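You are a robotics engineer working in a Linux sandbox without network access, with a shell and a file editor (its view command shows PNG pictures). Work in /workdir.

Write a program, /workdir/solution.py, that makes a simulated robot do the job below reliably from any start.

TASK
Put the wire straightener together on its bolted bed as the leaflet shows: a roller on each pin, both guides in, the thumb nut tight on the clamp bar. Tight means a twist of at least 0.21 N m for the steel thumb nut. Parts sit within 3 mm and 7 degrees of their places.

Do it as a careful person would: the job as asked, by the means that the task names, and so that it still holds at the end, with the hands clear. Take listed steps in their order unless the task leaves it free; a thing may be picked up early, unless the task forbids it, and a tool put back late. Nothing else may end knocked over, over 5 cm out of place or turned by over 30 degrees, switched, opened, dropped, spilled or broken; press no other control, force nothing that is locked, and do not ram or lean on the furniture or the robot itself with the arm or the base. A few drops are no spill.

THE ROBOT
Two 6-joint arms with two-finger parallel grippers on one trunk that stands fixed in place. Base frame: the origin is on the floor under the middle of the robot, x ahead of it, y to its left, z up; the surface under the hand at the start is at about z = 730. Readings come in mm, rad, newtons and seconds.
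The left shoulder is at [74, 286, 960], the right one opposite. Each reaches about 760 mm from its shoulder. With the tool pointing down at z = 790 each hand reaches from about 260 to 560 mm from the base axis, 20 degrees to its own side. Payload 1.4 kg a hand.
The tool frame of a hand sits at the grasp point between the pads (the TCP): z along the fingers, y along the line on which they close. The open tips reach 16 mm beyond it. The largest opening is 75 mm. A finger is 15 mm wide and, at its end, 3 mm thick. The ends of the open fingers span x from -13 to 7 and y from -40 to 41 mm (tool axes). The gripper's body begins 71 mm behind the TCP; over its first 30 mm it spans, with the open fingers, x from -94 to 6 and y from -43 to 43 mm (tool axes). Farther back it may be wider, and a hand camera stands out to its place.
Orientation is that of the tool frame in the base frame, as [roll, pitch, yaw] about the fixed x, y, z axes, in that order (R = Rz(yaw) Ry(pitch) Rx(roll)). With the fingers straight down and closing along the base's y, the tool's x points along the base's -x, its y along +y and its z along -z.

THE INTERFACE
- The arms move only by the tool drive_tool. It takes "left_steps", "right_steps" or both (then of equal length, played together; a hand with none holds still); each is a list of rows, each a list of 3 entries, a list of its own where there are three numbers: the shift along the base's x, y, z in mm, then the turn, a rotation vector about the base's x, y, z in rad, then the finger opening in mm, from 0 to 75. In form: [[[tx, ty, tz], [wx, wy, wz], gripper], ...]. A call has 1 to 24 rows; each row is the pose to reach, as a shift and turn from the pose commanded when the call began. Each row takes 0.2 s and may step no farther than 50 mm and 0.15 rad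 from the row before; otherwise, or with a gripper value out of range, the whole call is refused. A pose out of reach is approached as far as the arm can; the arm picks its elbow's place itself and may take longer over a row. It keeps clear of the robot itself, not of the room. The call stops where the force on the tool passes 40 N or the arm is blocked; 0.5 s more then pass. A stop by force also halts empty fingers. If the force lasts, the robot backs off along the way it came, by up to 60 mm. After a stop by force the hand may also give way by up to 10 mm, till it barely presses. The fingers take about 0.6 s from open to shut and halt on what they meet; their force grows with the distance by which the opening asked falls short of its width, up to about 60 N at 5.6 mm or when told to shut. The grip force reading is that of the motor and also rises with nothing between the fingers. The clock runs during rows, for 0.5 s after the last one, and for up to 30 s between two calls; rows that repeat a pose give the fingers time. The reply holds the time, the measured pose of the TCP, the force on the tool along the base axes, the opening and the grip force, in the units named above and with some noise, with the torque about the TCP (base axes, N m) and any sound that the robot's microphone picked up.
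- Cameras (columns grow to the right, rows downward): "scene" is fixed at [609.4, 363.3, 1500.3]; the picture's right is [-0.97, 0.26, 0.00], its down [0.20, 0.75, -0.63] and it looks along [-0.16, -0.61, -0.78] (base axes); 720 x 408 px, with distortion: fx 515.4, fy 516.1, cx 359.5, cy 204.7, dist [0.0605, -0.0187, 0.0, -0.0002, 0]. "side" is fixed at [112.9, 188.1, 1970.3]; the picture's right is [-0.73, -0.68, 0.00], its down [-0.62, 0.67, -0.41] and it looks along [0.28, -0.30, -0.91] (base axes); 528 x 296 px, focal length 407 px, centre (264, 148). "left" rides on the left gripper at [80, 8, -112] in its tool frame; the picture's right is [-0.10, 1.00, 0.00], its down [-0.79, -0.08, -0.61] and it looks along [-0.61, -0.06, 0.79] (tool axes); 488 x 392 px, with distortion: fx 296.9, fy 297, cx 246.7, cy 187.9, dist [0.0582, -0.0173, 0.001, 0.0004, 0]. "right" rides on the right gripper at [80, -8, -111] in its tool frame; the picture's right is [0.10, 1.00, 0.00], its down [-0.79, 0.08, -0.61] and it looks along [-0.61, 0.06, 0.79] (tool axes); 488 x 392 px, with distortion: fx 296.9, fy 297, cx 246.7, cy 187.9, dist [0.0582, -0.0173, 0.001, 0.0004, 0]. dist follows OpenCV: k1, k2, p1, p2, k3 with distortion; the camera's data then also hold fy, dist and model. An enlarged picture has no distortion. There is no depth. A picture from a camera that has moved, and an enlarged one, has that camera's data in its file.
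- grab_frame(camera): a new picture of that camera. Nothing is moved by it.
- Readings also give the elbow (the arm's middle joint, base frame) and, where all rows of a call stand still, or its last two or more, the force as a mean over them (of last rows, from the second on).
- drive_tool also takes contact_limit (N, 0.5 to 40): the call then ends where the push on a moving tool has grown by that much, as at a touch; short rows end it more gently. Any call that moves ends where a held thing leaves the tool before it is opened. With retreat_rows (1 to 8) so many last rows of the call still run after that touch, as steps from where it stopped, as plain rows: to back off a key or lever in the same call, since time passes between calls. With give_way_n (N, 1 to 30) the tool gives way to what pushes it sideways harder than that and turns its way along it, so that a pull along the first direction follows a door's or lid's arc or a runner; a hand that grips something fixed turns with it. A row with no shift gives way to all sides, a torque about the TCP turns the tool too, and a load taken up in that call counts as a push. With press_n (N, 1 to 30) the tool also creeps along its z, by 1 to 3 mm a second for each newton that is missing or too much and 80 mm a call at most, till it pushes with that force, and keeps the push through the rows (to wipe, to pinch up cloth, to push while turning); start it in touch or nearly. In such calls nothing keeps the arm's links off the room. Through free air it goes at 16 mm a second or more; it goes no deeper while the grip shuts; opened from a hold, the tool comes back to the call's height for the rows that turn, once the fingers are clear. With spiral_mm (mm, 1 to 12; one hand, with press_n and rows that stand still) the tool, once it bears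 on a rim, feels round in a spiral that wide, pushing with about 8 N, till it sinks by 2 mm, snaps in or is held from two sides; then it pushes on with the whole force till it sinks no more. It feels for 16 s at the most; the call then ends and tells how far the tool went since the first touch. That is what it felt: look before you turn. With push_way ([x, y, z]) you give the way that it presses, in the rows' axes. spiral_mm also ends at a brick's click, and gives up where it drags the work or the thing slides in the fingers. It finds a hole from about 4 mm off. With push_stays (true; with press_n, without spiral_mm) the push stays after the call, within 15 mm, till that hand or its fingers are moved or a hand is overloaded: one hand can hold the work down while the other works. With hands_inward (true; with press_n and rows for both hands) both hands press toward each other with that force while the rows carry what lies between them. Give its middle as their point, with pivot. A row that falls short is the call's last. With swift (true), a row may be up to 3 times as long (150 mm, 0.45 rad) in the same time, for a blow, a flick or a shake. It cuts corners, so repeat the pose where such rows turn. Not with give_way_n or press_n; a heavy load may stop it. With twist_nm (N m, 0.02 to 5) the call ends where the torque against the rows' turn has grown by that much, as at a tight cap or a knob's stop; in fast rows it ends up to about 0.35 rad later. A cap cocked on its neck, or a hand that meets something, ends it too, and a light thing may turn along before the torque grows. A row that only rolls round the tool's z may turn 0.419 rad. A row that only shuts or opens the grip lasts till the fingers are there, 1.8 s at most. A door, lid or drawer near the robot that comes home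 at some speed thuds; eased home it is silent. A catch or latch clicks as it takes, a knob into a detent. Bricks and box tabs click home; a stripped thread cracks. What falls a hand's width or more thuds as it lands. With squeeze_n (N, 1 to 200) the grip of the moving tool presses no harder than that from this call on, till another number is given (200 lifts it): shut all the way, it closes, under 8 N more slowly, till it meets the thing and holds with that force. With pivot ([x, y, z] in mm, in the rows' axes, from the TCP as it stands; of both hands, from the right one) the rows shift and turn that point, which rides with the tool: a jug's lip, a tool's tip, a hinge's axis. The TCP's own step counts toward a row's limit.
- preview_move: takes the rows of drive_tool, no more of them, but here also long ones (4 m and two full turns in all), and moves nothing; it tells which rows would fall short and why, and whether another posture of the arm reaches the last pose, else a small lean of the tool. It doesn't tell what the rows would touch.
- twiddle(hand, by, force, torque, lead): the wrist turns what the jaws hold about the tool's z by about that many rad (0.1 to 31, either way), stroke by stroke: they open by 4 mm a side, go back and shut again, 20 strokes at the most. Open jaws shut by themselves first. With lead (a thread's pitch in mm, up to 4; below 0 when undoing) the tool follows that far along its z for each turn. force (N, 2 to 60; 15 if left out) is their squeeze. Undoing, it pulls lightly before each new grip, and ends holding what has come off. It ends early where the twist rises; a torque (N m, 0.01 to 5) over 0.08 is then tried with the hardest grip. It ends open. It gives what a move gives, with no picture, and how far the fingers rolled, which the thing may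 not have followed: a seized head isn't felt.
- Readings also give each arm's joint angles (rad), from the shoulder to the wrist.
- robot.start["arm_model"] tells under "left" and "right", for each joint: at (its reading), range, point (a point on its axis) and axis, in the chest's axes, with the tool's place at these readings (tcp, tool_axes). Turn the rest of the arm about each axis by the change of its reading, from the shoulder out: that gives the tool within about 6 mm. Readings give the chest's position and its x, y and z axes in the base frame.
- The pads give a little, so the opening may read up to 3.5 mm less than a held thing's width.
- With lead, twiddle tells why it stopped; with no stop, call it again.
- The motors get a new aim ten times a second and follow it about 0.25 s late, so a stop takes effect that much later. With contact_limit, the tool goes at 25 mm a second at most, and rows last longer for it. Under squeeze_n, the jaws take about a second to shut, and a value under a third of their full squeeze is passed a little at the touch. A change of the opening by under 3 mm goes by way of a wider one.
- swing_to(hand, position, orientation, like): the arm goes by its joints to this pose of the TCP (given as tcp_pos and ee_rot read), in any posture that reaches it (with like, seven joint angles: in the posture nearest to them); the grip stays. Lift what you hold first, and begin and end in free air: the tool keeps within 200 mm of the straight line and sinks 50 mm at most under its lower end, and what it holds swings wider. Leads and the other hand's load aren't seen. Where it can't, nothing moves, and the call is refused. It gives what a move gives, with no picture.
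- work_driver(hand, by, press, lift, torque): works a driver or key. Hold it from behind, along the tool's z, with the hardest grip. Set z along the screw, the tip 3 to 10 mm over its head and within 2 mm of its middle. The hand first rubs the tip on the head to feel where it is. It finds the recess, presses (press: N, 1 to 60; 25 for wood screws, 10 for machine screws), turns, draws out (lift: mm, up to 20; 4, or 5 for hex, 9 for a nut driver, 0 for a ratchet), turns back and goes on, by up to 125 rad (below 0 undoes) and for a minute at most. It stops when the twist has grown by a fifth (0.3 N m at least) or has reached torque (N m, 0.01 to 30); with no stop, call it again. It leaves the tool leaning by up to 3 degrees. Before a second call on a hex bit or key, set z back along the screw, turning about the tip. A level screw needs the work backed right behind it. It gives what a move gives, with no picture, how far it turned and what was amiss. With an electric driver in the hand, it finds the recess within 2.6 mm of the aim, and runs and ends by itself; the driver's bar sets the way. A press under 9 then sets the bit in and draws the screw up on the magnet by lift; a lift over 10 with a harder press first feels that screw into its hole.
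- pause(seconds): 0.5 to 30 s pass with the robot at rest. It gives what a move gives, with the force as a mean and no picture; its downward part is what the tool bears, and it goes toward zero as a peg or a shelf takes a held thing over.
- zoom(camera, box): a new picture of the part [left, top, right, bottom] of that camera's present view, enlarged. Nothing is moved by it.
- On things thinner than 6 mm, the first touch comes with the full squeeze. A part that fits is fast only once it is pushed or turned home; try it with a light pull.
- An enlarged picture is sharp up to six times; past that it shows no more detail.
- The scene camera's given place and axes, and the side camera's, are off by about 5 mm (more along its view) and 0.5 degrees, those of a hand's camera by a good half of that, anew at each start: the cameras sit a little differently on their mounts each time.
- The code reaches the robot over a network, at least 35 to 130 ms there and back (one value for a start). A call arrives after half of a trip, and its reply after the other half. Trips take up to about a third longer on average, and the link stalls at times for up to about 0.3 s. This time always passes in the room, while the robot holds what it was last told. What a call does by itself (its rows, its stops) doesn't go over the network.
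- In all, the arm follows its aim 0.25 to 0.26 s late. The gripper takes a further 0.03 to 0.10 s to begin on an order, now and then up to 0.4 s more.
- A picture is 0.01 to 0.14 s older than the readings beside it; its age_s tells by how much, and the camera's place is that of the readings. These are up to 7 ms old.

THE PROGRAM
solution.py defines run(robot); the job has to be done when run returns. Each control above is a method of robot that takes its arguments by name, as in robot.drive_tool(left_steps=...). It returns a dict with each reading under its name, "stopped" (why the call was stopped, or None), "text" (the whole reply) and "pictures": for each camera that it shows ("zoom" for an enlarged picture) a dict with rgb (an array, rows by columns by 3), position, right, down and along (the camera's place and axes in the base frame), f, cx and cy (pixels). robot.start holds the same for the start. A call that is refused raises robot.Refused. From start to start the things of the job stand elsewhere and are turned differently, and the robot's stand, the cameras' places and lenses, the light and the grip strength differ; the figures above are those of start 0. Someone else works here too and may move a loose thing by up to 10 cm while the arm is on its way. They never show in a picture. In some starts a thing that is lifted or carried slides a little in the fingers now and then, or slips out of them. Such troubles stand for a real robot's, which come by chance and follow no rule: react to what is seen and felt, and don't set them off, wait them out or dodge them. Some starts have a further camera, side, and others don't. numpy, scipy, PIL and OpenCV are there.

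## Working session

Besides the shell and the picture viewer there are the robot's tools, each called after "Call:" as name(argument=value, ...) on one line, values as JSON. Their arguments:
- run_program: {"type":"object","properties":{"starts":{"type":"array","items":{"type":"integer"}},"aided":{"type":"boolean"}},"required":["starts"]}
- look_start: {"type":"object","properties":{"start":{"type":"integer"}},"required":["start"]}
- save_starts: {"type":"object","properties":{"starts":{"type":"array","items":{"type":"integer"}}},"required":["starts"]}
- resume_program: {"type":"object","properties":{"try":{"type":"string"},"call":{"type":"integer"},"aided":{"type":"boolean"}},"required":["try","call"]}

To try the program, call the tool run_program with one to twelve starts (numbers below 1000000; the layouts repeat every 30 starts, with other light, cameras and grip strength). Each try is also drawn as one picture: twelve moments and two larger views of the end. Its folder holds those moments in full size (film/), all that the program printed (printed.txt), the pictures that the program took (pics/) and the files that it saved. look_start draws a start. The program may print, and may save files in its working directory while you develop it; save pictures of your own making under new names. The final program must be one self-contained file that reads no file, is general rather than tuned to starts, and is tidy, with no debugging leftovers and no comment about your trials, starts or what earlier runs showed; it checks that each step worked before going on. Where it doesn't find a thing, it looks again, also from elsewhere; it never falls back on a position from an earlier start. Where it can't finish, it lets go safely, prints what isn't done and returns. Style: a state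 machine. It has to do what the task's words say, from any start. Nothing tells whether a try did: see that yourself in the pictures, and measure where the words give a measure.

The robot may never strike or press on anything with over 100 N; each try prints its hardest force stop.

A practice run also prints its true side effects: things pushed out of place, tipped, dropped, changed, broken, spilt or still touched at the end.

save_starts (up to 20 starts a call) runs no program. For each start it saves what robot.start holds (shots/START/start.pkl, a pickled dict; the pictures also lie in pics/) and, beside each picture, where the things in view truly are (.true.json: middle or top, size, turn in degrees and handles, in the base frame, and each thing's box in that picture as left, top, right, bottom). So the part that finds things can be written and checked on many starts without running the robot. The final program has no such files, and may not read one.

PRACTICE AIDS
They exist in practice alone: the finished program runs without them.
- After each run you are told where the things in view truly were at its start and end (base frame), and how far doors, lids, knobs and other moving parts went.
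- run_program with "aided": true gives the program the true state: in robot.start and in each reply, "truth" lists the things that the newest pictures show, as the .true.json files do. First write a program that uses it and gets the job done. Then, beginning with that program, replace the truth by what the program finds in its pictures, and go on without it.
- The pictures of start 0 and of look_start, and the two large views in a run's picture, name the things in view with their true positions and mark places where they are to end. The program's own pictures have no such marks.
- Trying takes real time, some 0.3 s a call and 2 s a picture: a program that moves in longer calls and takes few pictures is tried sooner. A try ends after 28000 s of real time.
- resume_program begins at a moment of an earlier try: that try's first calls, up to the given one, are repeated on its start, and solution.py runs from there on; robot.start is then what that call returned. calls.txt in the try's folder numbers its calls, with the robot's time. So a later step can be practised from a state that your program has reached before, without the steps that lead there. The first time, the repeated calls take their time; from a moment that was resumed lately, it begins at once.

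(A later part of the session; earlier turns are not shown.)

```bash
cd /workdir; cat src/p5*.py; cat src/debug.py
```

```text
# ---------------------------------------------------------------------------- the arms

FLIP = np.diag([-1.0, 1, -1, 1])        # the tool pointing down, its camera toward -x
REST = shift(200, 0, 35) @ FLIP         # where a hand waits, seen from its shoulder
SHOULDERS = {"left": (60, 300, 960), "right": (60, -300, 960)}
UPPER_ARM, FOREARM, WRIST, FLANGE = 264, (245, 60), 74, (44, 166.3)
LINKS = [(shift(0, 0, 0), Z), (shift(20, 0, 0), Y),
         (shift(0, 0, UPPER_ARM) @ about(Y, -np.pi / 2), Y),
         (shift(FOREARM[0], 0, FOREARM[1]) @ about(Y, -np.pi / 2), Y),
         (shift(0, 0, -WRIST), X), (shift(0, 0, 0), -Z)]
JOINT_RANGES = np.array([(-2.5, 2.5), (-1.53, 2.05), (0.3, 3.0), (-1.51, 1.51), (-1.51, 1.51),
                         (-2.05, 2.05)])
LONGEST_SPAN = 514                      # from the shoulder to the wrist
YAW_PLAY = 0.13 * DEG                   # the first joint's backlash, which no reading shows
FRICTION = np.array([0.08, 0.2, 0.18, 0.5, 0.38, 0.4]) * DEG   # how far each joint trails its aim


class Setback(Exception):
    """A step did not work out."""


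def joint_frames(joints):
    """The frames of the six joints and of the tool, seen from the shoulder."""
    frames = [np.eye(4)]
    for (link, axis), angle in zip(LINKS, np.moveaxis(joints, -1, 0)):
        frames.append(frames[-1] @ link @ about(axis, angle))
    return frames[1:] + [frames[-1] @ shift(-FLANGE[0], 0, -FLANGE[1]) @ FLIP]


def forward(joints):
    return joint_frames(joints)[-1]


def backward(tools):
    """Joint angles for tool poses seen from the shoulder, and the span that each takes."""
    wrist = (tools @ (-FLANGE[0], 0, -FLANGE[1], 1))[..., :3]
    yaw = np.arctan2(wrist[..., 1], wrist[..., 0])
    way = (about(Z, -yaw) @ tools)[..., :3, 2]
    pitch, side = np.arctan2(way[..., 0], -way[..., 2]), np.arcsin(np.clip(way[..., 1], -1, 1))
    rest = about(X, -side) @ about(Y, pitch) @ about(Z, -yaw) @ tools @ FLIP
    out = np.hypot(wrist[..., 0], wrist[..., 1]) - 20 - WRIST * np.sin(pitch)
    up = wrist[..., 2] + WRIST * np.cos(pitch)
    span, forearm = np.hypot(out, up), np.hypot(*FOREARM)
    bend = np.arccos(np.clip((span ** 2 - UPPER_ARM ** 2 - forearm ** 2) / (2 * UPPER_ARM * forearm),
                             -1, 1))
    rise = np.arctan2(up, out) + np.arctan2(forearm * np.sin(bend), UPPER_ARM + forearm * np.cos(bend))
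    elbow = bend + np.arctan2(FOREARM[1], FOREARM[0])
    roll = -np.arctan2(rest[..., 1, 0], rest[..., 0, 0])
    return np.stack([yaw, np.pi / 2 - rise, elbow, np.pi / 2 + rise - elbow - pitch, side, roll],
                    -1), span


def eased(count):
    """Shares of a way for so many rows, starting and ending softly."""
    return (1 - np.cos(np.arange(1, count + 1) / count * np.pi)) / 2


def rows_needed(twist, pace, turn=0.13):
    return max(1, int(np.ceil(1.57 * max(norm(twist[:3]) / pace, norm(twist[3:]) / turn))))


class Arm:
    """One arm: where its hand truly is, and how to get it to a pose in spite of soft joints."""

    def __init__(self, robot, side):
        self.robot, self.side = robot, side
        self.shoulder = shift(SHOULDERS[side])
        self.errors = np.zeros(18)      # joint zeros, the shoulder's place, the hand's place
        self.local = np.eye(4)          # what the last picture of the bed left unexplained
        self.sightings = []
        self.command = self.reading_in(robot.start)
        self.joints = backward(self.command)[0]
        self.slack = 0.0                # where the first joint stands in its backlash
        self.sag = np.zeros(6)          # how far each joint comes to rest short of its aim
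        self.sag_doubt = 9.0            # the variance of that, over that of a single stop
        self.command_known = True
        self.opening = 75.0
        self.load = np.empty((0, 3))    # the corners of what it holds, in the tool frame
        self.rests = []                 # the poses in which it can wait, the outermost last
        self.parked = None              # the one in which it waits
        self.other = None
        self.shunned = []               # poses in which the present step has gone wrong
        self.reply = robot.start
        self.lens = View(robot.start["pictures"][side])
        self.read_mount = inv(shift(SHOULDERS[side]) @ self.command) @ self.lens.read_pose
        self.mount = self.read_mount

    # ---- where the hand is

    def reading_in(self, reply):
        rotation = Rotation.from_euler("xyz", reply[self.side + "_ee_rot"]).as_matrix()
        return pose_of(rotation, np.subtract(reply[self.side + "_tcp_pos"], SHOULDERS[self.side]))

    def note(self, reading):
        joints = backward(reading)[0]
        self.slack = np.clip(self.slack + joints[0] - self.joints[0], -YAW_PLAY, YAW_PLAY)
        self.joints = joints

    @property
    def links(self):
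        return self.joints - np.eye(6)[0] * self.slack

    @property
    def gap(self):
        """The measured opening of the fingers."""
        return self.reply[self.side + "_opening"]

    def model(self, links, errors):
        return (self.shoulder @ motion(errors[6:12]) @ forward(links + errors[:6])
                @ motion(errors[12:]))

    def tool_at(self, links):
        return self.local @ self.model(links, self.errors)

    @property
    def tool(self):
        return self.tool_at(self.links)

    def links_for(self, tools):
        origin = self.local @ self.shoulder @ motion(self.errors[6:12])
        joints, span = backward(inv(origin) @ tools @ inv(motion(self.errors[12:])))
        return joints - self.errors[:6], span

    def within_reach(self, tool, span=LONGEST_SPAN):
        """The pose, drawn in toward the shoulder as far as it is out of reach."""
        for _ in range(3):
            inward = (self.shoulder[:3, 3] - tool[:3, 3]) * (1, 1, 0)
            tool = shift(inward / norm(inward) * max(0, self.links_for(tool)[1] - span)) @ tool
        return tool

    def learn_place(self, tool, trust):
        """Takes in that the hand is truly at this pose, and fits the arm's errors anew."""
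        near = [s for s in self.sightings if norm(s[0] - self.links) < 6 * DEG]
        self.sightings = [s for s in self.sightings if not any(s is n for n in near[1:])]
        self.sightings.append((self.links, tool, trust))
        links, tools, trusts = (np.array(column) for column in zip(*self.sightings))
        doubt = np.r_[np.full(6, 3.5 * DEG), spread(14, 2, 0.1, 0.6), spread(1, 1, 0.4, 0.4)]

        def misses(errors):
            now = self.model(links, errors)
            turns = Rotation.from_matrix(now[:, :3, :3] @ tools[:, :3, :3].transpose(0, 2, 1))
            off = np.c_[now[:, :3, 3] - tools[:, :3, 3], turns.as_rotvec()] / spread(1, 1, 0.3, 0.3)
            return np.r_[(off * trusts[:, None]).ravel(), errors / doubt]

        self.errors = least_squares(misses, self.errors, x_scale=doubt, loss="soft_l1",
                                    f_scale=2, max_nfev=8).x
        self.local = tool @ inv(self.model(self.links, self.errors))

    # ---- its camera

    def picture(self, points=None, most=3):
        """A picture from the hand's camera; an enlarged one if points to be shown are given."""
        if points is None:
            view = View(self.robot.grab_frame(camera=self.side)["pictures"][self.side])
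        else:
            self.lens.pose = self.tool @ self.mount
            box = self.lens.box_round(points, most)
            view = View(self.robot.zoom(camera=self.side, box=box)["pictures"]["zoom"])
        self.note(inv(shift(SHOULDERS[self.side])) @ view.read_pose @ inv(self.read_mount))
        view.pose = self.tool @ self.mount
        return view

    def find_fingers(self, view):
        """Measures how the camera sits on the hand, by the outline of the open fingers."""
        view = view.seen_from(view.pose @ inv(self.read_mount))
        outline = finger_outline(self.gap)
        _, _, slide = best_slides(view, view.edge_maps(1.5), outline, [np.eye(4)], 22, 1)[0]
        start = shift(view.pose[:3, :2] @ slide / view.scale(np.zeros(3)))
        found = fit(view, outline, np.eye(4), spread(4, 4, 0.3, 0.3), (3, 2, 2, 1.4, 1), start)
        if found.support > 0.6:
            self.mount = inv(found.pose) @ self.read_mount
        return found.support > 0.6

    # ---- moving

    def send(self, aims, **options):
        """Drives through poses as the motors read them."""
        rows = []
        for aim in aims:
            last = rows[-1] if rows else self.command
            step = between(last, aim)
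            count = int(max(norm(step[:3]) / 48, norm(step[3:]) / 0.145)) + 1
            rows += [motion(step * (i + 1) / count, last[:3, 3]) @ last for i in range(count)]
        for first in range(0, len(rows), 24):
            twists = [between(self.command, row) for row in rows[first:first + 24]]
            steps = [[twist[:3].tolist(), twist[3:].tolist(), self.opening] for twist in twists]
            self.reply = self.robot.drive_tool(**{self.side + "_steps": steps}, **options)
            self.note(self.reading_in(self.reply))
            if self.reply["stopped"] or "out of reach" in self.reply["text"]:
                self.command, self.command_known = forward(self.joints + self.sag), False
                if self.reply["stopped"] or norm(twists) > 1e-6:
                    raise Setback(self.reply["stopped"] or f"the {self.side} arm falls short")
                return
            self.command = rows[first:first + 24][-1]

    def follow(self, tools, rest=2, free=True):
        """Takes the hand through poses, one to a row. Each joint is aimed as far ahead as its
        friction holds it back; in free air its sag is learnt from where it stops."""
        links = np.vstack([self.links, self.links_for(np.array(tools))[0]])
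        rows = np.arange(1, len(links))
        heading = links[np.minimum(rows + 1, rows[-1])] - links[np.maximum(rows - 6, 0)]
        heading = np.clip(heading / (0.08 * DEG), -1, 1)
        aims = links[1:] + self.sag + heading * FRICTION
        aims[:, 0] += heading[:, 0] * YAW_PLAY + (1 - abs(heading[:, 0])) * self.slack
        margin = 0 if self.command_known else 3 * DEG
        aims = np.clip(aims, *(JOINT_RANGES + (margin, -margin)).T)
        self.send(forward(np.vstack([aims] + [aims[-1:]] * rest)))
        if free and not self.command_known:
            self.command, self.command_known = forward(aims[-1] + self.links - links[-1]), True
        elif free:
            self.sag_doubt += 0.2 + abs(links[-1] - links[0]).max() / (15 * DEG)
            gain = self.sag_doubt / (self.sag_doubt + 1)
            self.sag += gain * np.clip(links[-1] - self.links, -0.03, 0.03)
            self.sag_doubt *= 1 - gain

    def glide(self, goal, pace=12, rest=2, free=True):
        """Goes straight to a pose, by at most pace mm a row."""
        start = self.tool
        twist = between(start, goal)
        tools = [motion(twist * share, start[:3, 3]) @ start
                 for share in eased(rows_needed(twist, pace))]
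        self.follow([self.within_reach(tool) for tool in tools], rest, free)

    def trace(self, poses, pace=2.5, turn=0.06):
        """Goes slowly from pose to pose, in touch with the work."""
        tools = []
        for start, end in zip(poses, poses[1:]):
            twist = between(start, end)
            count = int(max(norm(twist[:3]) / pace, norm(twist[3:]) / turn, 1)) + 1
            tools += [motion(twist * (i + 1) / count, start[:3, 3]) @ start for i in range(count)]
        self.follow([self.within_reach(tool) for tool in tools], free=False)

    def clear(self, tool, room, extra=0):
        """The pose, moved up and away till the hand and its load are clear of everything."""
        points = apply(tool, np.vstack([hand_points(self.opening), self.load]))
        return self.within_reach(shift(room.way_out(points, extra)) @ tool, LONGEST_SPAN - 7)

    def travel(self, goal, room, extra=0):
        """Swings over everything on the table to the nearest clear pose to a goal."""
        self.local, self.parked = np.eye(4), None
        ends = np.array([self.clear(self.tool, room), self.clear(goal, room, extra)])
        way = np.linspace(*self.links_for(ends)[0], 14)[1:-1]
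        bulge = 14 * min(1, norm(between(*ends)[:3]) / 150)
        way = [self.clear(self.tool_at(links), room, extra + bulge * min(i + 1, 12 - i, 3) / 3)
               for i, links in enumerate(way)]
        path = [self.tool, ends[0], *way, ends[1]]
        twists = [between(*pair) for pair in zip(path, path[1:])]
        rows = np.cumsum([0] + [max(norm(t[:3]) / 42, norm(t[3:]) / 0.135, 1e-6) for t in twists])
        places = np.interp(eased(int(1.57 * rows[-1]) + 2) * rows[-1], rows, np.arange(len(path)))
        legs = np.minimum(places.astype(int), len(twists) - 1)
        self.follow([motion(twists[leg] * (place - leg), path[leg][:3, 3]) @ path[leg]
                     for leg, place in zip(legs, places)])

    def sparing_yaw(self, goal, point):
        """The goal, leant about a point so that the first joint need not turn by a hair."""
        change = self.links_for(goal)[0][0] - self.links[0]
        if abs(change) > 0.3 * DEG:
            return goal
        wrist = apply(goal, (-FLANGE[0], 0, -FLANGE[1]))
        outward = (wrist - self.shoulder[:3, 3]) * (1, 1, 0)
        return motion(np.r_[0, 0, 0, outward * change / (wrist - point)[2]], point) @ goal

    def settle(self, goal, point, tolerance, pace=12, tries=3):
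        """Goes to a pose and corrects until a point that rides with the hand is in its place."""
        for _ in range(tries):
            aim = self.sparing_yaw(goal, point)
            self.glide(aim, pace)
            if norm(twist_of(self.tool @ inv(aim), point)[:3] * (1, 1, 0.6)) < tolerance:
                break

    def set_fingers(self, opening, **options):
        self.opening = float(np.clip(opening, 0, 75))
        self.sag_doubt += 1
        self.send([self.command] * 2, **options)


# ---- dev only
import os, pickle, time, traceback
np.set_printoptions(precision=1, suppress=True, linewidth=200)
_L = open('log.txt', 'w', buffering=1); _REC = []; _S = dict(n=0, t=0, truth=[], job=None, pic=None)
_print = print
def log(*a): _print(f"{_S['n']:4d} {_S['t']:6.1f}", *a, file=_L)
def _tw(t): return f"[{t[0]:.1f} {t[1]:.1f} {t[2]:.1f} | {t[3]/DEG:.1f} {t[4]/DEG:.1f} {t[5]/DEG:.1f}]"
def _pp(T): return f"({T[0,3]:.1f} {T[1,3]:.1f} {T[2,3]:.1f} yaw {yaw_of(T)/DEG:.0f} lean {np.arccos(min(1,abs(T[2,2])))/DEG:.1f})"
class _Robot:
    def __init__(s, r): s._r = r; s.start = r.start; s.Refused = r.Refused
    def __getattr__(s, name):
        def call(**k):
            r = getattr(s._r, name)(**k); _S['n'] += 1; _S['t'] = r.get('time_s', _S['t'])
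            if r.get('truth'): _S['truth'] = r['truth']
            if r.get('pictures'): _S['pic'] = _S['n'] + 1
            if r.get('stopped'): log('  STOPPED', r['stopped'])
            for l in r['text'].split('\n'):
                if any(w in l.lower() for w in ('reach', 'would meet', 'sound', 'heard', 'thud', 'click', 'crack', 'felt', 'fell')): log('  TEXT', l[:300])
            _S['text'] = r['text']
            return r
        return call
def _slim(v):
    v = copy.copy(v); v.soft = None; v.rgb = None; return v.__dict__ | dict(screens=[(s.corners, s.planes) for s in v.screens])
def _name(shape): return next((k for k, v in globals().items() if getattr(v, 'shape', None) is shape), 'BED' if shape is BED else 'other')
_depth = [0]
def _wrapfit():
    global fit, locate, find_camera
    f0, l0, c0 = fit, locate, find_camera
    def fit(view, shape, guess, doubt, *a, **k):
        r = f0(view, shape, guess, doubt, *a, **k)
        if not _depth[0] and _S['job'] and _S['state'] != 'survey':
            log('  fit', _name(shape), f'pic {_S["pic"]} sup {r.support:.2f} shown {r.shown:.2f}', _tw(between(guess, r.pose)), 'sd', _tw(np.minimum(r.doubt, 99)))
            _REC.append(dict(pic=_S['pic'], view=_slim(view), shape=_name(shape), guess=guess, pose=r.pose, doubt=doubt, args=(a, k), support=r.support))
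        return r
    def locate(view, kind, poses, *a, **k):
        _depth[0] += 1; r = l0(view, kind, poses, *a, **k); _depth[0] -= 1
        if _S['state'] != 'survey':
            log('  locate', kind.name, f'pic {_S["pic"]} score {r.score:.2f}', _tw(between(poses[len(poses) // 2], r.pose)), _pp(r.pose))
            _REC.append(dict(pic=_S['pic'], view=_slim(view), shape=_name(kind.shape), guess=poses[len(poses) // 2], pose=r.pose, support=r.score))
        return r
    def find_camera(view, doubt, wide=False):
        before = view.pose; _depth[0] += 1; r = c0(view, doubt, wide); _depth[0] -= 1
        log('  camera', f'pic {_S["pic"]} wide {wide} sup {r.support:.2f} shown {r.shown:.2f}', _tw(twist_of(inv(r.pose), apply(before, (0, 0, 135)))), 'sd', _tw(np.minimum(r.doubt, 99)))
        _REC.append(dict(pic=_S['pic'], view=_slim(view), shape='BED', guess=np.eye(4), pose=np.eye(4), before=before, support=r.support))
        return r
_wrapfit()
def _wrapmove(name):
    f0 = getattr(Arm, name)
    def f(self, goal, *a, **k):
        r = f0(self, goal, *a, **k)
        if name == 'travel': goal = self.clear(goal, *a, **k)
        log('  ' + name, self.side[0], _pp(goal), 'miss', _tw(twist_of(self.tool @ inv(goal), apply(goal, PINCH))), 'F', np.array(self.reply[self.side + '_wrist_force']), 'gap', self.gap)
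        return r
    setattr(Arm, name, f)
for _n in ('travel', 'glide'): _wrapmove(_n)
def _wrapfingers():
    f0 = Arm.set_fingers
    def f(self, opening, **k):
        t = self.tool; r = f0(self, opening, **k)
        log('  fingers', opening, '->', self.gap, self.reply[self.side + '_grasp_force'], 'N, hand moved', _tw(between(t, self.tool))); return r
    Arm.set_fingers = f
_wrapfingers()
def _true(job, kinds=None):
    out = []
    for t in _S['truth']:
        if kinds is None or kinds.split()[-1] in t['name']:
            out.append(f"{t['name'].split()[-1]} {apply(job.room.base, t['centre'])} yaw {t['yaw'] + yaw_of(job.room.base) / DEG:.0f} tilt {t['tilt']}")
    return out
def _truth(job, name, at=None):
    near = [t for t in _S['truth'] if name.split()[-1] in t['name']]
    near = sorted(near, key=lambda t: norm(apply(job.room.base, t['centre'])[:2] - (job.plan.arm.tool[:2, 3] if at is None else at)))[:1]
    return [f"truth {apply(job.room.base, t['centre'])} yaw {t['yaw'] + yaw_of(job.room.base) / DEG:.0f} tilt {t['tilt']}" for t in near]
def _wrapjob():
    d0, s0, w0, h0 = Job.sight_depth, Job.sight_seat, Job.swing, Job.sight_hold
    def sight_depth(self, arm):
        r = d0(self, arm); k = self.plan.seat.kind; P = arm.tool @ self.hold
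        log('  DEPTH', k.name.split()[-1], f'try {self.probe.misses} aim', self.probe.aim, f'seen {r:.1f}', (self.lower_end(self.touch) - self.plan.seat.mouth)[:2], f'kin {self.plan.seat.rim + k.size[2] / 2 - P[2, 3]:.1f}', *_truth(self, k.name)); return r
    def sight_seat(self, view, seat):
        _depth[0] += 1; r = s0(self, view, seat); _depth[0] -= 1
        log('  SEAT', seat.kind.name.split()[-1], f'pic {_S["pic"]} sup {r.support:.2f} shown {r.shown:.2f}', _tw(between(seat.place, r.pose)), f'ev {r.evidence:.0f}', seated(seat, r), *_truth(self, seat.kind.name, seat.place[:2, 3]))
        _REC.append(dict(pic=_S['pic'], view=_slim(view.behind(BED.solids + self.solids(seat.thing))), shape=_name(seat.kind.shape), guess=seat.place, pose=r.pose, support=r.support)); return r
    def swing(self, arm, pose, grip, a, b, shut):
        r = w0(self, arm, pose, grip, a, b, shut)
        if shut: log('  NUT', f'{a / DEG:.0f}..{b / DEG:.0f} z {pose[2, 3]:.1f} Mz {r:.2f}', _tw(twist_of(arm.tool @ inv(pose @ about(Z, b) @ grip), pose[:3, 3])), 'gap', arm.gap, *_truth(self, 'nut'))
        return r
    def sight_hold(self, arm):
        global fit
        f1, got, before = fit, [], self.hold
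        def fit(view, *a, **k): r = f1(view, *a, **k); got.append((r, view)); return r
        _depth[0] += 1
        try: h0(self, arm)
        finally: fit = f1; _depth[0] -= 1
        log('  HOLD', self.plan.thing.kind.name.split()[-1], f'pic {_S["pic"]} sups', ' '.join(f'{r.support:.2f}/{r.evidence:.0f}' for r, _ in got), 'change', _tw(between(before, self.hold)), 'now', _pp(arm.tool @ self.hold), *_truth(self, self.plan.thing.kind.name))
        _REC.append(dict(pic=_S['pic'], view=_slim(got[0][1]), shape=_name(self.plan.thing.kind.shape), guess=before, pose=self.hold, support=got[0][0].support, hold=True))
    Job.sight_depth, Job.sight_seat, Job.swing, Job.sight_hold = sight_depth, sight_seat, swing, sight_hold
_wrapjob()
def _wrapmore():
    global hole_lead
    h0 = hole_lead
    def hole_lead(view, pose):
        r = h0(view, pose); log('  HOLE', f'pic {_S["pic"]} lead {r:.3f}', pose[:3, 2]); return r
_wrapmore()
def _wrapboth():
    global in_both
    b0 = in_both
    def in_both(views, kind, poses, doubt):
        _depth[0] += 1; st = _S['state']; _S['state'] = 'survey'; r = b0(views, kind, poses, doubt); _depth[0] -= 1; _S['state'] = st
        log('  BOTH', kind.name.split()[-1], f'z {poses[0][2, 3]:.0f} axis z {poses[0][2, 2]:.2f} x {poses[0][2, 0]:.0f} -> {r.score:.2f}', _pp(r.pose))
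        _REC.append(dict(pic=_S['pic'], view=_slim(views[1]), other=_slim(views[0]), shape=_name(kind.shape), guess=poses[0], pose=r.pose, support=r.score)); return r
_wrapboth()
_MOVES = []
def _wrapjoints():
    f0, s0, l0 = Arm.follow, Arm.send, Job.learn_from_miss
    def send(self, aims, **k):
        _S['aims'] = backward(np.array(aims))[0]; return s0(self, aims, **k)
    def follow(self, tools, rest=2, free=True):
        a = dict(n=_S['n'], side=self.side, start=self.joints.copy(), links=self.links.copy(), targets=self.links_for(np.array(tools))[0], sag=self.sag.copy(), rest=rest, free=free, load=len(self.load) > 0, state=_S['state'])
        f0(self, tools, rest, free); _MOVES.append(a | dict(aims=_S['aims'], end=self.joints.copy(), end_links=self.links.copy(), force=self.reply[self.side + '_wrist_force']))
    def learn_from_miss(self, arm):
        a = self.lower_end(self.touch) - self.plan.seat.mouth; l0(self, arm)
        log('  TOUCH', a, '->', self.lower_end(self.touch) - self.plan.seat.mouth, f'farness {self.farness[arm, self.plan.seat.kind]:.1f}')
    Arm.follow, Arm.send, Job.learn_from_miss = follow, send, learn_from_miss
_wrapjoints()
def _short(t): return f'{t.kind.name.split()[-1][:3]}{"" if t.pose[2, 2] > .99 else "~"} {t.at[0]:.0f},{t.at[1]:.0f},{t.at[2]:.0f} {t.score:.2f};'
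def run(robot):
    robot = _Robot(robot); _S['state'] = 'survey'; t0 = time.process_time()
    job = _S['job'] = Job(robot)
    if 'prepare' in globals(): prepare(job)
    state = State.LOCATE
    try:
        while state is not State.DONE:
            if _S['t'] > globals().get('CAP', 1700) and state is not State.FINISH: log('CAP'); print('time cap'); state = State.FINISH
            _S['state'] = 'survey' if state in (State.LOCATE, State.SEARCH) else state.name.lower(); log(state.name, f'cpu {time.process_time() - t0:.0f}')
            plan, count = job.plan, len(job.loose); new = job.step(state)
            if new is State.RECOVER: log('  SETBACK', _S.get('said'), *(_truth(job, plan.thing.kind.name) if plan.thing else []))
            if state in (State.SURVEY, State.SEARCH): log('  leads', *map(_short, job.leads), 'missing', *[k.name for k in job.missing(PARTS)])
            if state is State.SURVEY: log('  things', *map(_short, job.loose))
            if state is State.CONFIRM: log('  CONFIRMED', *[_short(t) + ' '.join(_truth(job, t.kind.name, t.at[:2])) for t in job.loose[count:]])
            if job.plan is not plan and job.plan.grip is not None:
                p = job.plan; log('  PLAN', p.thing.kind.name, p.arm.side, f'cost {p.cost:.1f} width {p.width:.0f} pick', _pp(p.thing.pose @ p.grip), 'place', _pp(p.goal @ p.grip), 'seat' if p.seat in job.seats else 'STOPOVER')
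            if state in (State.APPROACH,) and _S['truth']: log('  ', *_truth(job, job.plan.thing.kind.name))
            if state is State.LOCATE and job.room: log('  ROOM', job.room.near_edge, job.room.right_edge, _pp(job.room.easel))
            if state is State.CALIBRATE: [log('  ERRORS', a.side, a.errors[:6] / DEG, a.errors[6:9]) for a in job.arms]
            if state is State.INSPECT: pickle.dump([(s.kind.name, s.place, s.thing and s.thing.pose) for s in job.seats], open('seats.pkl', 'wb'))
            state = new
    except Exception:
        log(traceback.format_exc()); print(traceback.format_exc()[-600:])
    pickle.dump(_REC, open('rec.pkl', 'wb')); pickle.dump(_MOVES, open('moves.pkl', 'wb')); log('END', f'cpu {time.process_time() - t0:.0f}')
def print(*a): _S['said'] = ' '.join(map(str, a)); _print(*a)
```

```bash
cd /workdir; cat src/p1*.py src/p2*.py
```

```text
"""Puts the wire straightener together on its bolted bed.

All places are kept in the bed's frame: origin under the middle of the plate, x toward the
stud, y to the left, z up from the table; lengths are in mm and angles in rad. The scene camera
finds the bed and the parts. Each arm is calibrated against the bed with its own camera, which
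then guides every grasp and every fit. A state machine works through the leaflet's steps.
"""
import collections
import copy
import enum
import itertools
from dataclasses import dataclass, field

import cv2
import numpy as np
from scipy.ndimage import maximum_filter
from scipy.optimize import least_squares
from scipy.spatial import ConvexHull
from scipy.spatial.transform import Rotation

DEG = np.pi / 180
X, Y, Z = np.eye(3)
inv, norm = np.linalg.inv, np.linalg.norm


# ---------------------------------------------------------------------------- rigid motions

def pose_of(rotation=None, position=(0, 0, 0)):
    pose = np.eye(4)
    if rotation is not None:
        pose[:3, :3] = rotation
    pose[:3, 3] = position
    return pose


def shift(*position):
    return pose_of(None, np.hstack(position))


def about(axis, angles):
    """Turns about a unit axis through the origin, one 4 x 4 matrix for each angle."""
    angles = np.asarray(angles, float)[..., None, None]
    cross = np.zeros((4, 4))
    cross[:3, :3] = np.cross(np.eye(3), axis)
    return np.eye(4) + np.sin(angles) * cross + (1 - np.cos(angles)) * (cross @ cross)


def apply(pose, points):
    return np.asarray(points, float) @ pose[:3, :3].T + pose[:3, 3]


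def motion(twist, pivot=(0, 0, 0)):
    """The motion that shifts the pivot by twist[:3] and turns about it by twist[3:]."""
    rotation = Rotation.from_rotvec(twist[3:]).as_matrix()
    return pose_of(rotation, pivot - rotation @ pivot + twist[:3])


def twist_of(move, pivot=(0, 0, 0)):
    return np.r_[apply(move, pivot) - pivot, Rotation.from_matrix(move[:3, :3]).as_rotvec()]


def between(start, end):
    """Shift and rotation vector that take one pose to another."""
    return twist_of(end @ inv(start), start[:3, 3])


def yaw_of(pose):
    return np.arctan2(pose[1, 0], pose[0, 0])


def wrap(angle, period=2 * np.pi):
    return (angle + period / 2) % period - period / 2


def ramp(values, low, high):
    return np.clip((values - low) / (high - low), 0, 1)


def spread(xy, z, tilt, yaw):
    """How far a pose may be off, as six standard deviations (angles given in degrees)."""
    return np.array([xy, xy, z, tilt * DEG, tilt * DEG, yaw * DEG])


# ---------------------------------------------------------------------------- shapes

class Solid:
    """A convex body, by its corners and its face planes."""
    berth = 3                           # how wide a berth the hands would rather give it

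    def __init__(self, corners, planes=None):
        self.corners = np.asarray(corners, float)
        if planes is None:
            planes = np.unique(ConvexHull(self.corners).equations.round(5), axis=0)
        self.planes = planes

    def moved(self, pose):
        return Solid(apply(pose, self.corners), self.planes @ inv(pose))

    def distance(self, points):
        return (points @ self.planes[:, :3].T + self.planes[:, 3]).max(-1)

    def skin(self, step):
        """Points about one step apart all over the surface."""
        found = []
        for triangle in self.corners[ConvexHull(self.corners).simplices]:
            n = int(np.ceil(norm(triangle - triangle[[1, 2, 0]], axis=1).max() / step * 2))
            shares = [(i, j, n - i - j) for i in range(n + 1) for j in range(n + 1 - i)]
            found.append(np.array(shares) / n @ triangle)
        kept = list(self.corners)
        for point in np.vstack(found):
            if norm(np.array(kept) - point, axis=1).min() > step * 0.85:
                kept.append(point)
        return np.array(kept)


def cuboid(xs, ys, zs):
    return Solid(list(itertools.product(xs, ys, zs)))


def polygon(radius, sides, x=0, y=0):
    angles = (np.arange(sides) + 0.5) * 2 * np.pi / sides
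    return np.c_[x + radius * np.cos(angles), y + radius * np.sin(angles)]


def prism(outline, zs):
    return Solid([(x, y, z) for x, y in outline for z in zs])


def hidden(eye, points, solids, slack=0.12):
    """Which of the points lie behind or inside one of the solids, seen from the eye."""
    if not solids or not len(points):
        return np.zeros(len(points), bool)
    planes = np.vstack([solid.planes for solid in solids])
    starts = np.cumsum([0] + [len(solid.planes) for solid in solids[:-1]])
    here = points @ planes[:, :3].T + planes[:, 3] + slack
    change = planes[:, :3] @ eye + planes[:, 3] + slack - here
    crossing = -here / np.where(abs(change) < 1e-9, 1e-9, change)
    enter = np.maximum.reduceat(np.where(change <= -1e-9, crossing, 0), starts, axis=1)
    leave = np.minimum.reduceat(np.where(change > -1e-9, crossing, 1), starts, axis=1)
    return (leave > np.maximum(enter, 0)).any(1)


class Shape:
    """The edges and the solids of a rigid thing, in its own frame."""

    def __init__(self, step):
        self.step = step
        self.samples = np.empty((0, 6))     # point and tangent
        self.rounds = []                    # cylinders, whose outline depends on the eye
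        self.solids = []

    def sampled(self, start, end):
        start, way = np.array(start, float), np.subtract(end, start)
        n = max(2, round(norm(way) / self.step))
        shares = (np.arange(n)[:, None] + 0.5) / n
        return np.c_[start + shares * way, np.tile(way / norm(way), (n, 1))]

    def line(self, *corners):
        for start, end in zip(corners, corners[1:]):
            self.samples = np.vstack([self.samples, self.sampled(start, end)])

    def loop(self, outline, z):
        self.line(*[(x, y, z) for x, y in [*outline, outline[0]]])

    def ring(self, x, y, z, radius, pose=np.eye(4), density=1.5):
        ways = polygon(1, round(density * 2 * np.pi * radius / self.step))
        points = np.c_[(x, y) + radius * ways, np.full(len(ways), z)]
        tangents = np.c_[-ways[:, 1], ways[:, 0], np.zeros(len(ways))]
        rows = np.c_[apply(pose, points), tangents @ pose[:3, :3].T]
        self.samples = np.vstack([self.samples, rows])

    def prism(self, outline, low, high):
        self.loop(outline, low)
        self.loop(outline, high)
        for x, y in outline:
            self.line((x, y, low), (x, y, high))
        self.solids.append(prism(outline, (low, high)))

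    def box(self, xs, ys, zs):
        self.prism([(xs[0], ys[0]), (xs[1], ys[0]), (xs[1], ys[1]), (xs[0], ys[1])], *zs)

    def cylinder(self, x, y, low, high, radius, chamfer=0.0):
        self.rounds.append((x, y, low + chamfer, high - chamfer, radius))
        levels = [(low, radius - chamfer), (low + chamfer, radius),
                  (high - chamfer, radius), (high, radius - chamfer)]
        for z, r in sorted(set(levels)):
            self.ring(x, y, z, r, density=1)
        self.solids.append(Solid([(*p, z) for z, r in levels for p in polygon(r, 24, x, y)]))

    def edges(self, eye):
        """The edge samples that the thing itself does not hide from the eye."""
        rows = [self.samples]
        for x, y, low, high, radius in self.rounds:
            toward = np.arctan2(eye[1] - y, eye[0] - x)
            half = np.arccos(radius / max(radius, np.hypot(eye[0] - x, eye[1] - y)))
            for angle in (toward - half, toward + half):
                foot = (x + radius * np.cos(angle), y + radius * np.sin(angle))
                rows.append(self.sampled((*foot, low), (*foot, high)))
        rows = np.vstack(rows)
        return rows[~hidden(eye, rows[:, :3], self.solids)]

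    def placed(self, pose):
        return [solid.moved(pose) for solid in self.solids]


# ---------------------------------------------------------------------------- the things

TABLE_HEIGHT = 730
PLATE_TOP, END_GUIDE_TOP, RAIL_TOP, STUD_TOP, PIN_TOP = 10, 17.55, 26, 52, 52
RAIL_HOLES = [(-36.5, y) for y in (0, -52, 52)]
BLOCK_HOLES = [(x, -10) for x in (-26, 26)]
SOCKETS = [(-21.5, y) for y in (-99, 99)]
STUD = (38, 0)
GUIDE_HOLE = 5                          # how far above its middle the wire passes through a guide
RACK_HOLES = [(0, y) for y in (-76, -38, 0, 38, 76)]
LEAFLET = np.array([(0, -213, 0), (0, 213, 0), (150, 213, 261), (150, -213, 261)])   # on its easel


def bed_shape():
    bed, foot = Shape(2), PLATE_TOP + 0.2
    corners = np.array([(-1, -1), (1, -1), (1, 1), (-1, 1)])
    bed.loop(corners * (64.5, 114.6), 9.45)
    bed.loop(corners * (64.9, 114.8), 0.9)
    bed.solids.append(prism(corners * (64.5, 114.6), (0.9, 9.45)))
    bed.box((-56, -20), (-78, 78), (foot, RAIL_TOP))
    bed.box((25.7, 63.7), (-15.2, 15.2), (foot, 25.4))
    for x, y in RAIL_HOLES:
        bed.ring(x, y, RAIL_TOP, 5.1, density=2)
    for side in (-1, 1):
        bed.box((55.2, 63.7), (11.7 * side, 15.3 * side), (25.4, 32.6))
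        bed.box((-17.8, 24.7), (45.75 * side, 51.2 * side), (foot, END_GUIDE_TOP))
        for x in (-52, 49.9):
            bed.prism(polygon(7, 6)[:, ::-1] + (x, 100 * side), foot, 13.6)
    for x, y in SOCKETS:
        bed.prism((x, y) + corners * (11.1, 8.1), foot, 25.7)
        bed.loop((x, y) + corners * (8.33, 5.32), 25.7)
    bed.cylinder(*STUD, 22, STUD_TOP, 3.82, 0.8)
    return bed


def slab_shape(size, holes, radius, step):
    slab = Shape(step)
    half = np.array(size) / 2
    slab.box(*np.c_[-half, half])
    for (x, y), z in itertools.product(holes, (-half[2], half[2])):
        slab.ring(x, y, z, radius, density=2)
    return slab


def guide_shape():
    guide = slab_shape((9.7, 15.7, 35.7), [], 0, 0.8)
    for x in (-4.85, 4.85):
        guide.ring(0, 0, 0, 2.2, shift(x, 0, GUIDE_HOLE) @ about(Y, np.pi / 2))
    return guide


def nut_shape():
    nut = Shape(1)
    nut.cylinder(0, 0, -2.5, 7.5, 14.65)
    nut.cylinder(0, 0, -7.5, -2.5, 7.7)
    for z in (-7.5, 7.5):
        nut.ring(0, 0, z, 4.25)
    return nut


def roller_shape():
    roller = Shape(1)
    roller.cylinder(0, 0, -7, 7, 16, 0.85)
    roller.rounds = [(0, 0, -6.15, -2.15, 16), (0, 0, 2.15, 6.15, 16)]      # parted by the groove
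    for side in (-1, 1):
        roller.ring(0, 0, 2.15 * side, 16, density=1)
        roller.ring(0, 0, 7 * side, 5.25)
    return roller


def pin_shape():
    pin = Shape(0.7)
    pin.cylinder(0, 0, -21, 21, 4.95, 1.2)
    return pin


def rack_shape():
    rack = Shape(3)
    rack.box((-24, 24), (-100, 100), (-13, -1))
    rack.box((-18, 18), (-98, 98), (-1, 13))
    return rack


def reel_shape():
    reel = Shape(2)
    reel.cylinder(0, 0, -10, 10, 25)
    return reel


@dataclass(eq=False)
class Kind:
    """A kind of thing. Its frame lies in its middle, with z up when it stands."""
    name: str
    count: int
    shape: Shape
    size: tuple
    colour: str
    turns: int = 1              # how many turns about z leave it the same; 0 for a round thing
    bite: float = 0             # how far below its top the fingertips grip it
    falls: tuple = ()           # the turns that take it from standing to its other ways to rest

    @property
    def rests(self):
        """The poses in which it can rest on the table at the origin, the standing one first."""
        return [shift(0, 0, abs(turn[2, :3]) @ self.size / 2) @ turn for turn in (np.eye(4), *self.falls)]

    @property
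    def corners(self):
        return np.vstack([solid.corners for solid in self.shape.solids])


ON_SIDE, ON_HEAD = about(X, 90 * DEG), about(X, 180 * DEG)
ON_FACE = ON_SIDE @ about(Z, 90 * DEG)
BED = bed_shape()
BLOCK = Kind("slide block", 1, slab_shape((90, 44, 16), BLOCK_HOLES, 5.3, 1.5),
             (90, 44, 16), "yellow", 1, 5.5)
BAR = Kind("clamp bar", 1, slab_shape((21.7, 49.7, 11.7), [(0, 0)], 4.6, 1),
           (22, 50, 12), "red", 2, 8.5, (ON_FACE,))
NUT = Kind("thumb nut", 1, nut_shape(), (30, 30, 15), "grey", 0, 10, (ON_SIDE, ON_HEAD))
PIN = Kind("pin", 5, pin_shape(), (10, 10, 42), "grey", 0, 14, (ON_SIDE,))
ROLLER = Kind("roller", 5, roller_shape(), (32, 32, 14), "black", 0, 10.5, (ON_SIDE,))
GUIDE = Kind("guide", 2, guide_shape(), (10, 16, 36), "yellow", 2, 14, (ON_SIDE, ON_FACE))
RACK = Kind("pin rack", 1, rack_shape(), (48, 200, 26), "yellow", 2)
REEL = Kind("reel", 2, reel_shape(), (50, 50, 20), "bright", 0)
PARTS = [BLOCK, BAR, NUT, ROLLER, GUIDE, PIN]


@dataclass(eq=False)
class Thing:
    kind: Kind
    pose: np.ndarray
    score: float = 1.0
    seen_from: np.ndarray = None
    top_unknown: bool = False   # a fallen guide's ends look alike but for its hole

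    @property
    def at(self):
        return self.pose[:3, 3]

    @property
    def corners(self):
        return apply(self.pose, self.kind.corners)

    def solids(self):
        return self.kind.shape.placed(self.pose)


# The hand, in its tool frame. A finger is given by levels along z: its back edge (x), and how
# far its inner and its outer face lie from the plane in which the two fingers meet.
FINGER_FRONT = 6.9
FINGER_LEVELS = [(17.2, -4.4, 0, 1.63), (-12.45, -27.6, 0.24, 7.1), (-30, -44.8, 1.85, 14.4),
                 (-50, -92, 3, 24.5), (-71, -94, 3, 24.5)]
FINGER = [Solid([(x, y, z) for z, back, *ys in pair for x in (FINGER_FRONT, back) for y in ys])
          for pair in zip(FINGER_LEVELS, FINGER_LEVELS[1:])]
HAND_BODY = [cuboid((-94, 12), (-50, 50), (-90, -68)),
             prism(polygon(32, 8, -44, 0), (-200, -90))]
CAMERA_BODY = [cuboid((-14, 86), (-13, 13), (-128, -114)),
               cuboid((-12, 12), (-20, 20), (-22, 2)).moved(shift(80, 0, -112) @ about(Y, -0.66))]


def hand_solids(opening):
    fingers = [Solid(solid.corners * (1, side, 1) + (0, side * opening / 2, 0))
               for solid in FINGER for side in (-1, 1)]
    return fingers + HAND_BODY


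def finger_outline(opening):
    """The edges of the fingers that stand out against what lies beyond them."""
    outline = Shape(1)
    for side in (-1, 1):
        half = side * opening / 2
        front = [(FINGER_FRONT, half + side * outer, z) for z, _, _, outer in FINGER_LEVELS[:3]]
        back = [(x, half + side * inner, z) for z, x, inner, _ in FINGER_LEVELS[:3]]
        outline.line(*front)
        outline.line(*back)
        outline.line(front[0], back[0])
    return outline
```

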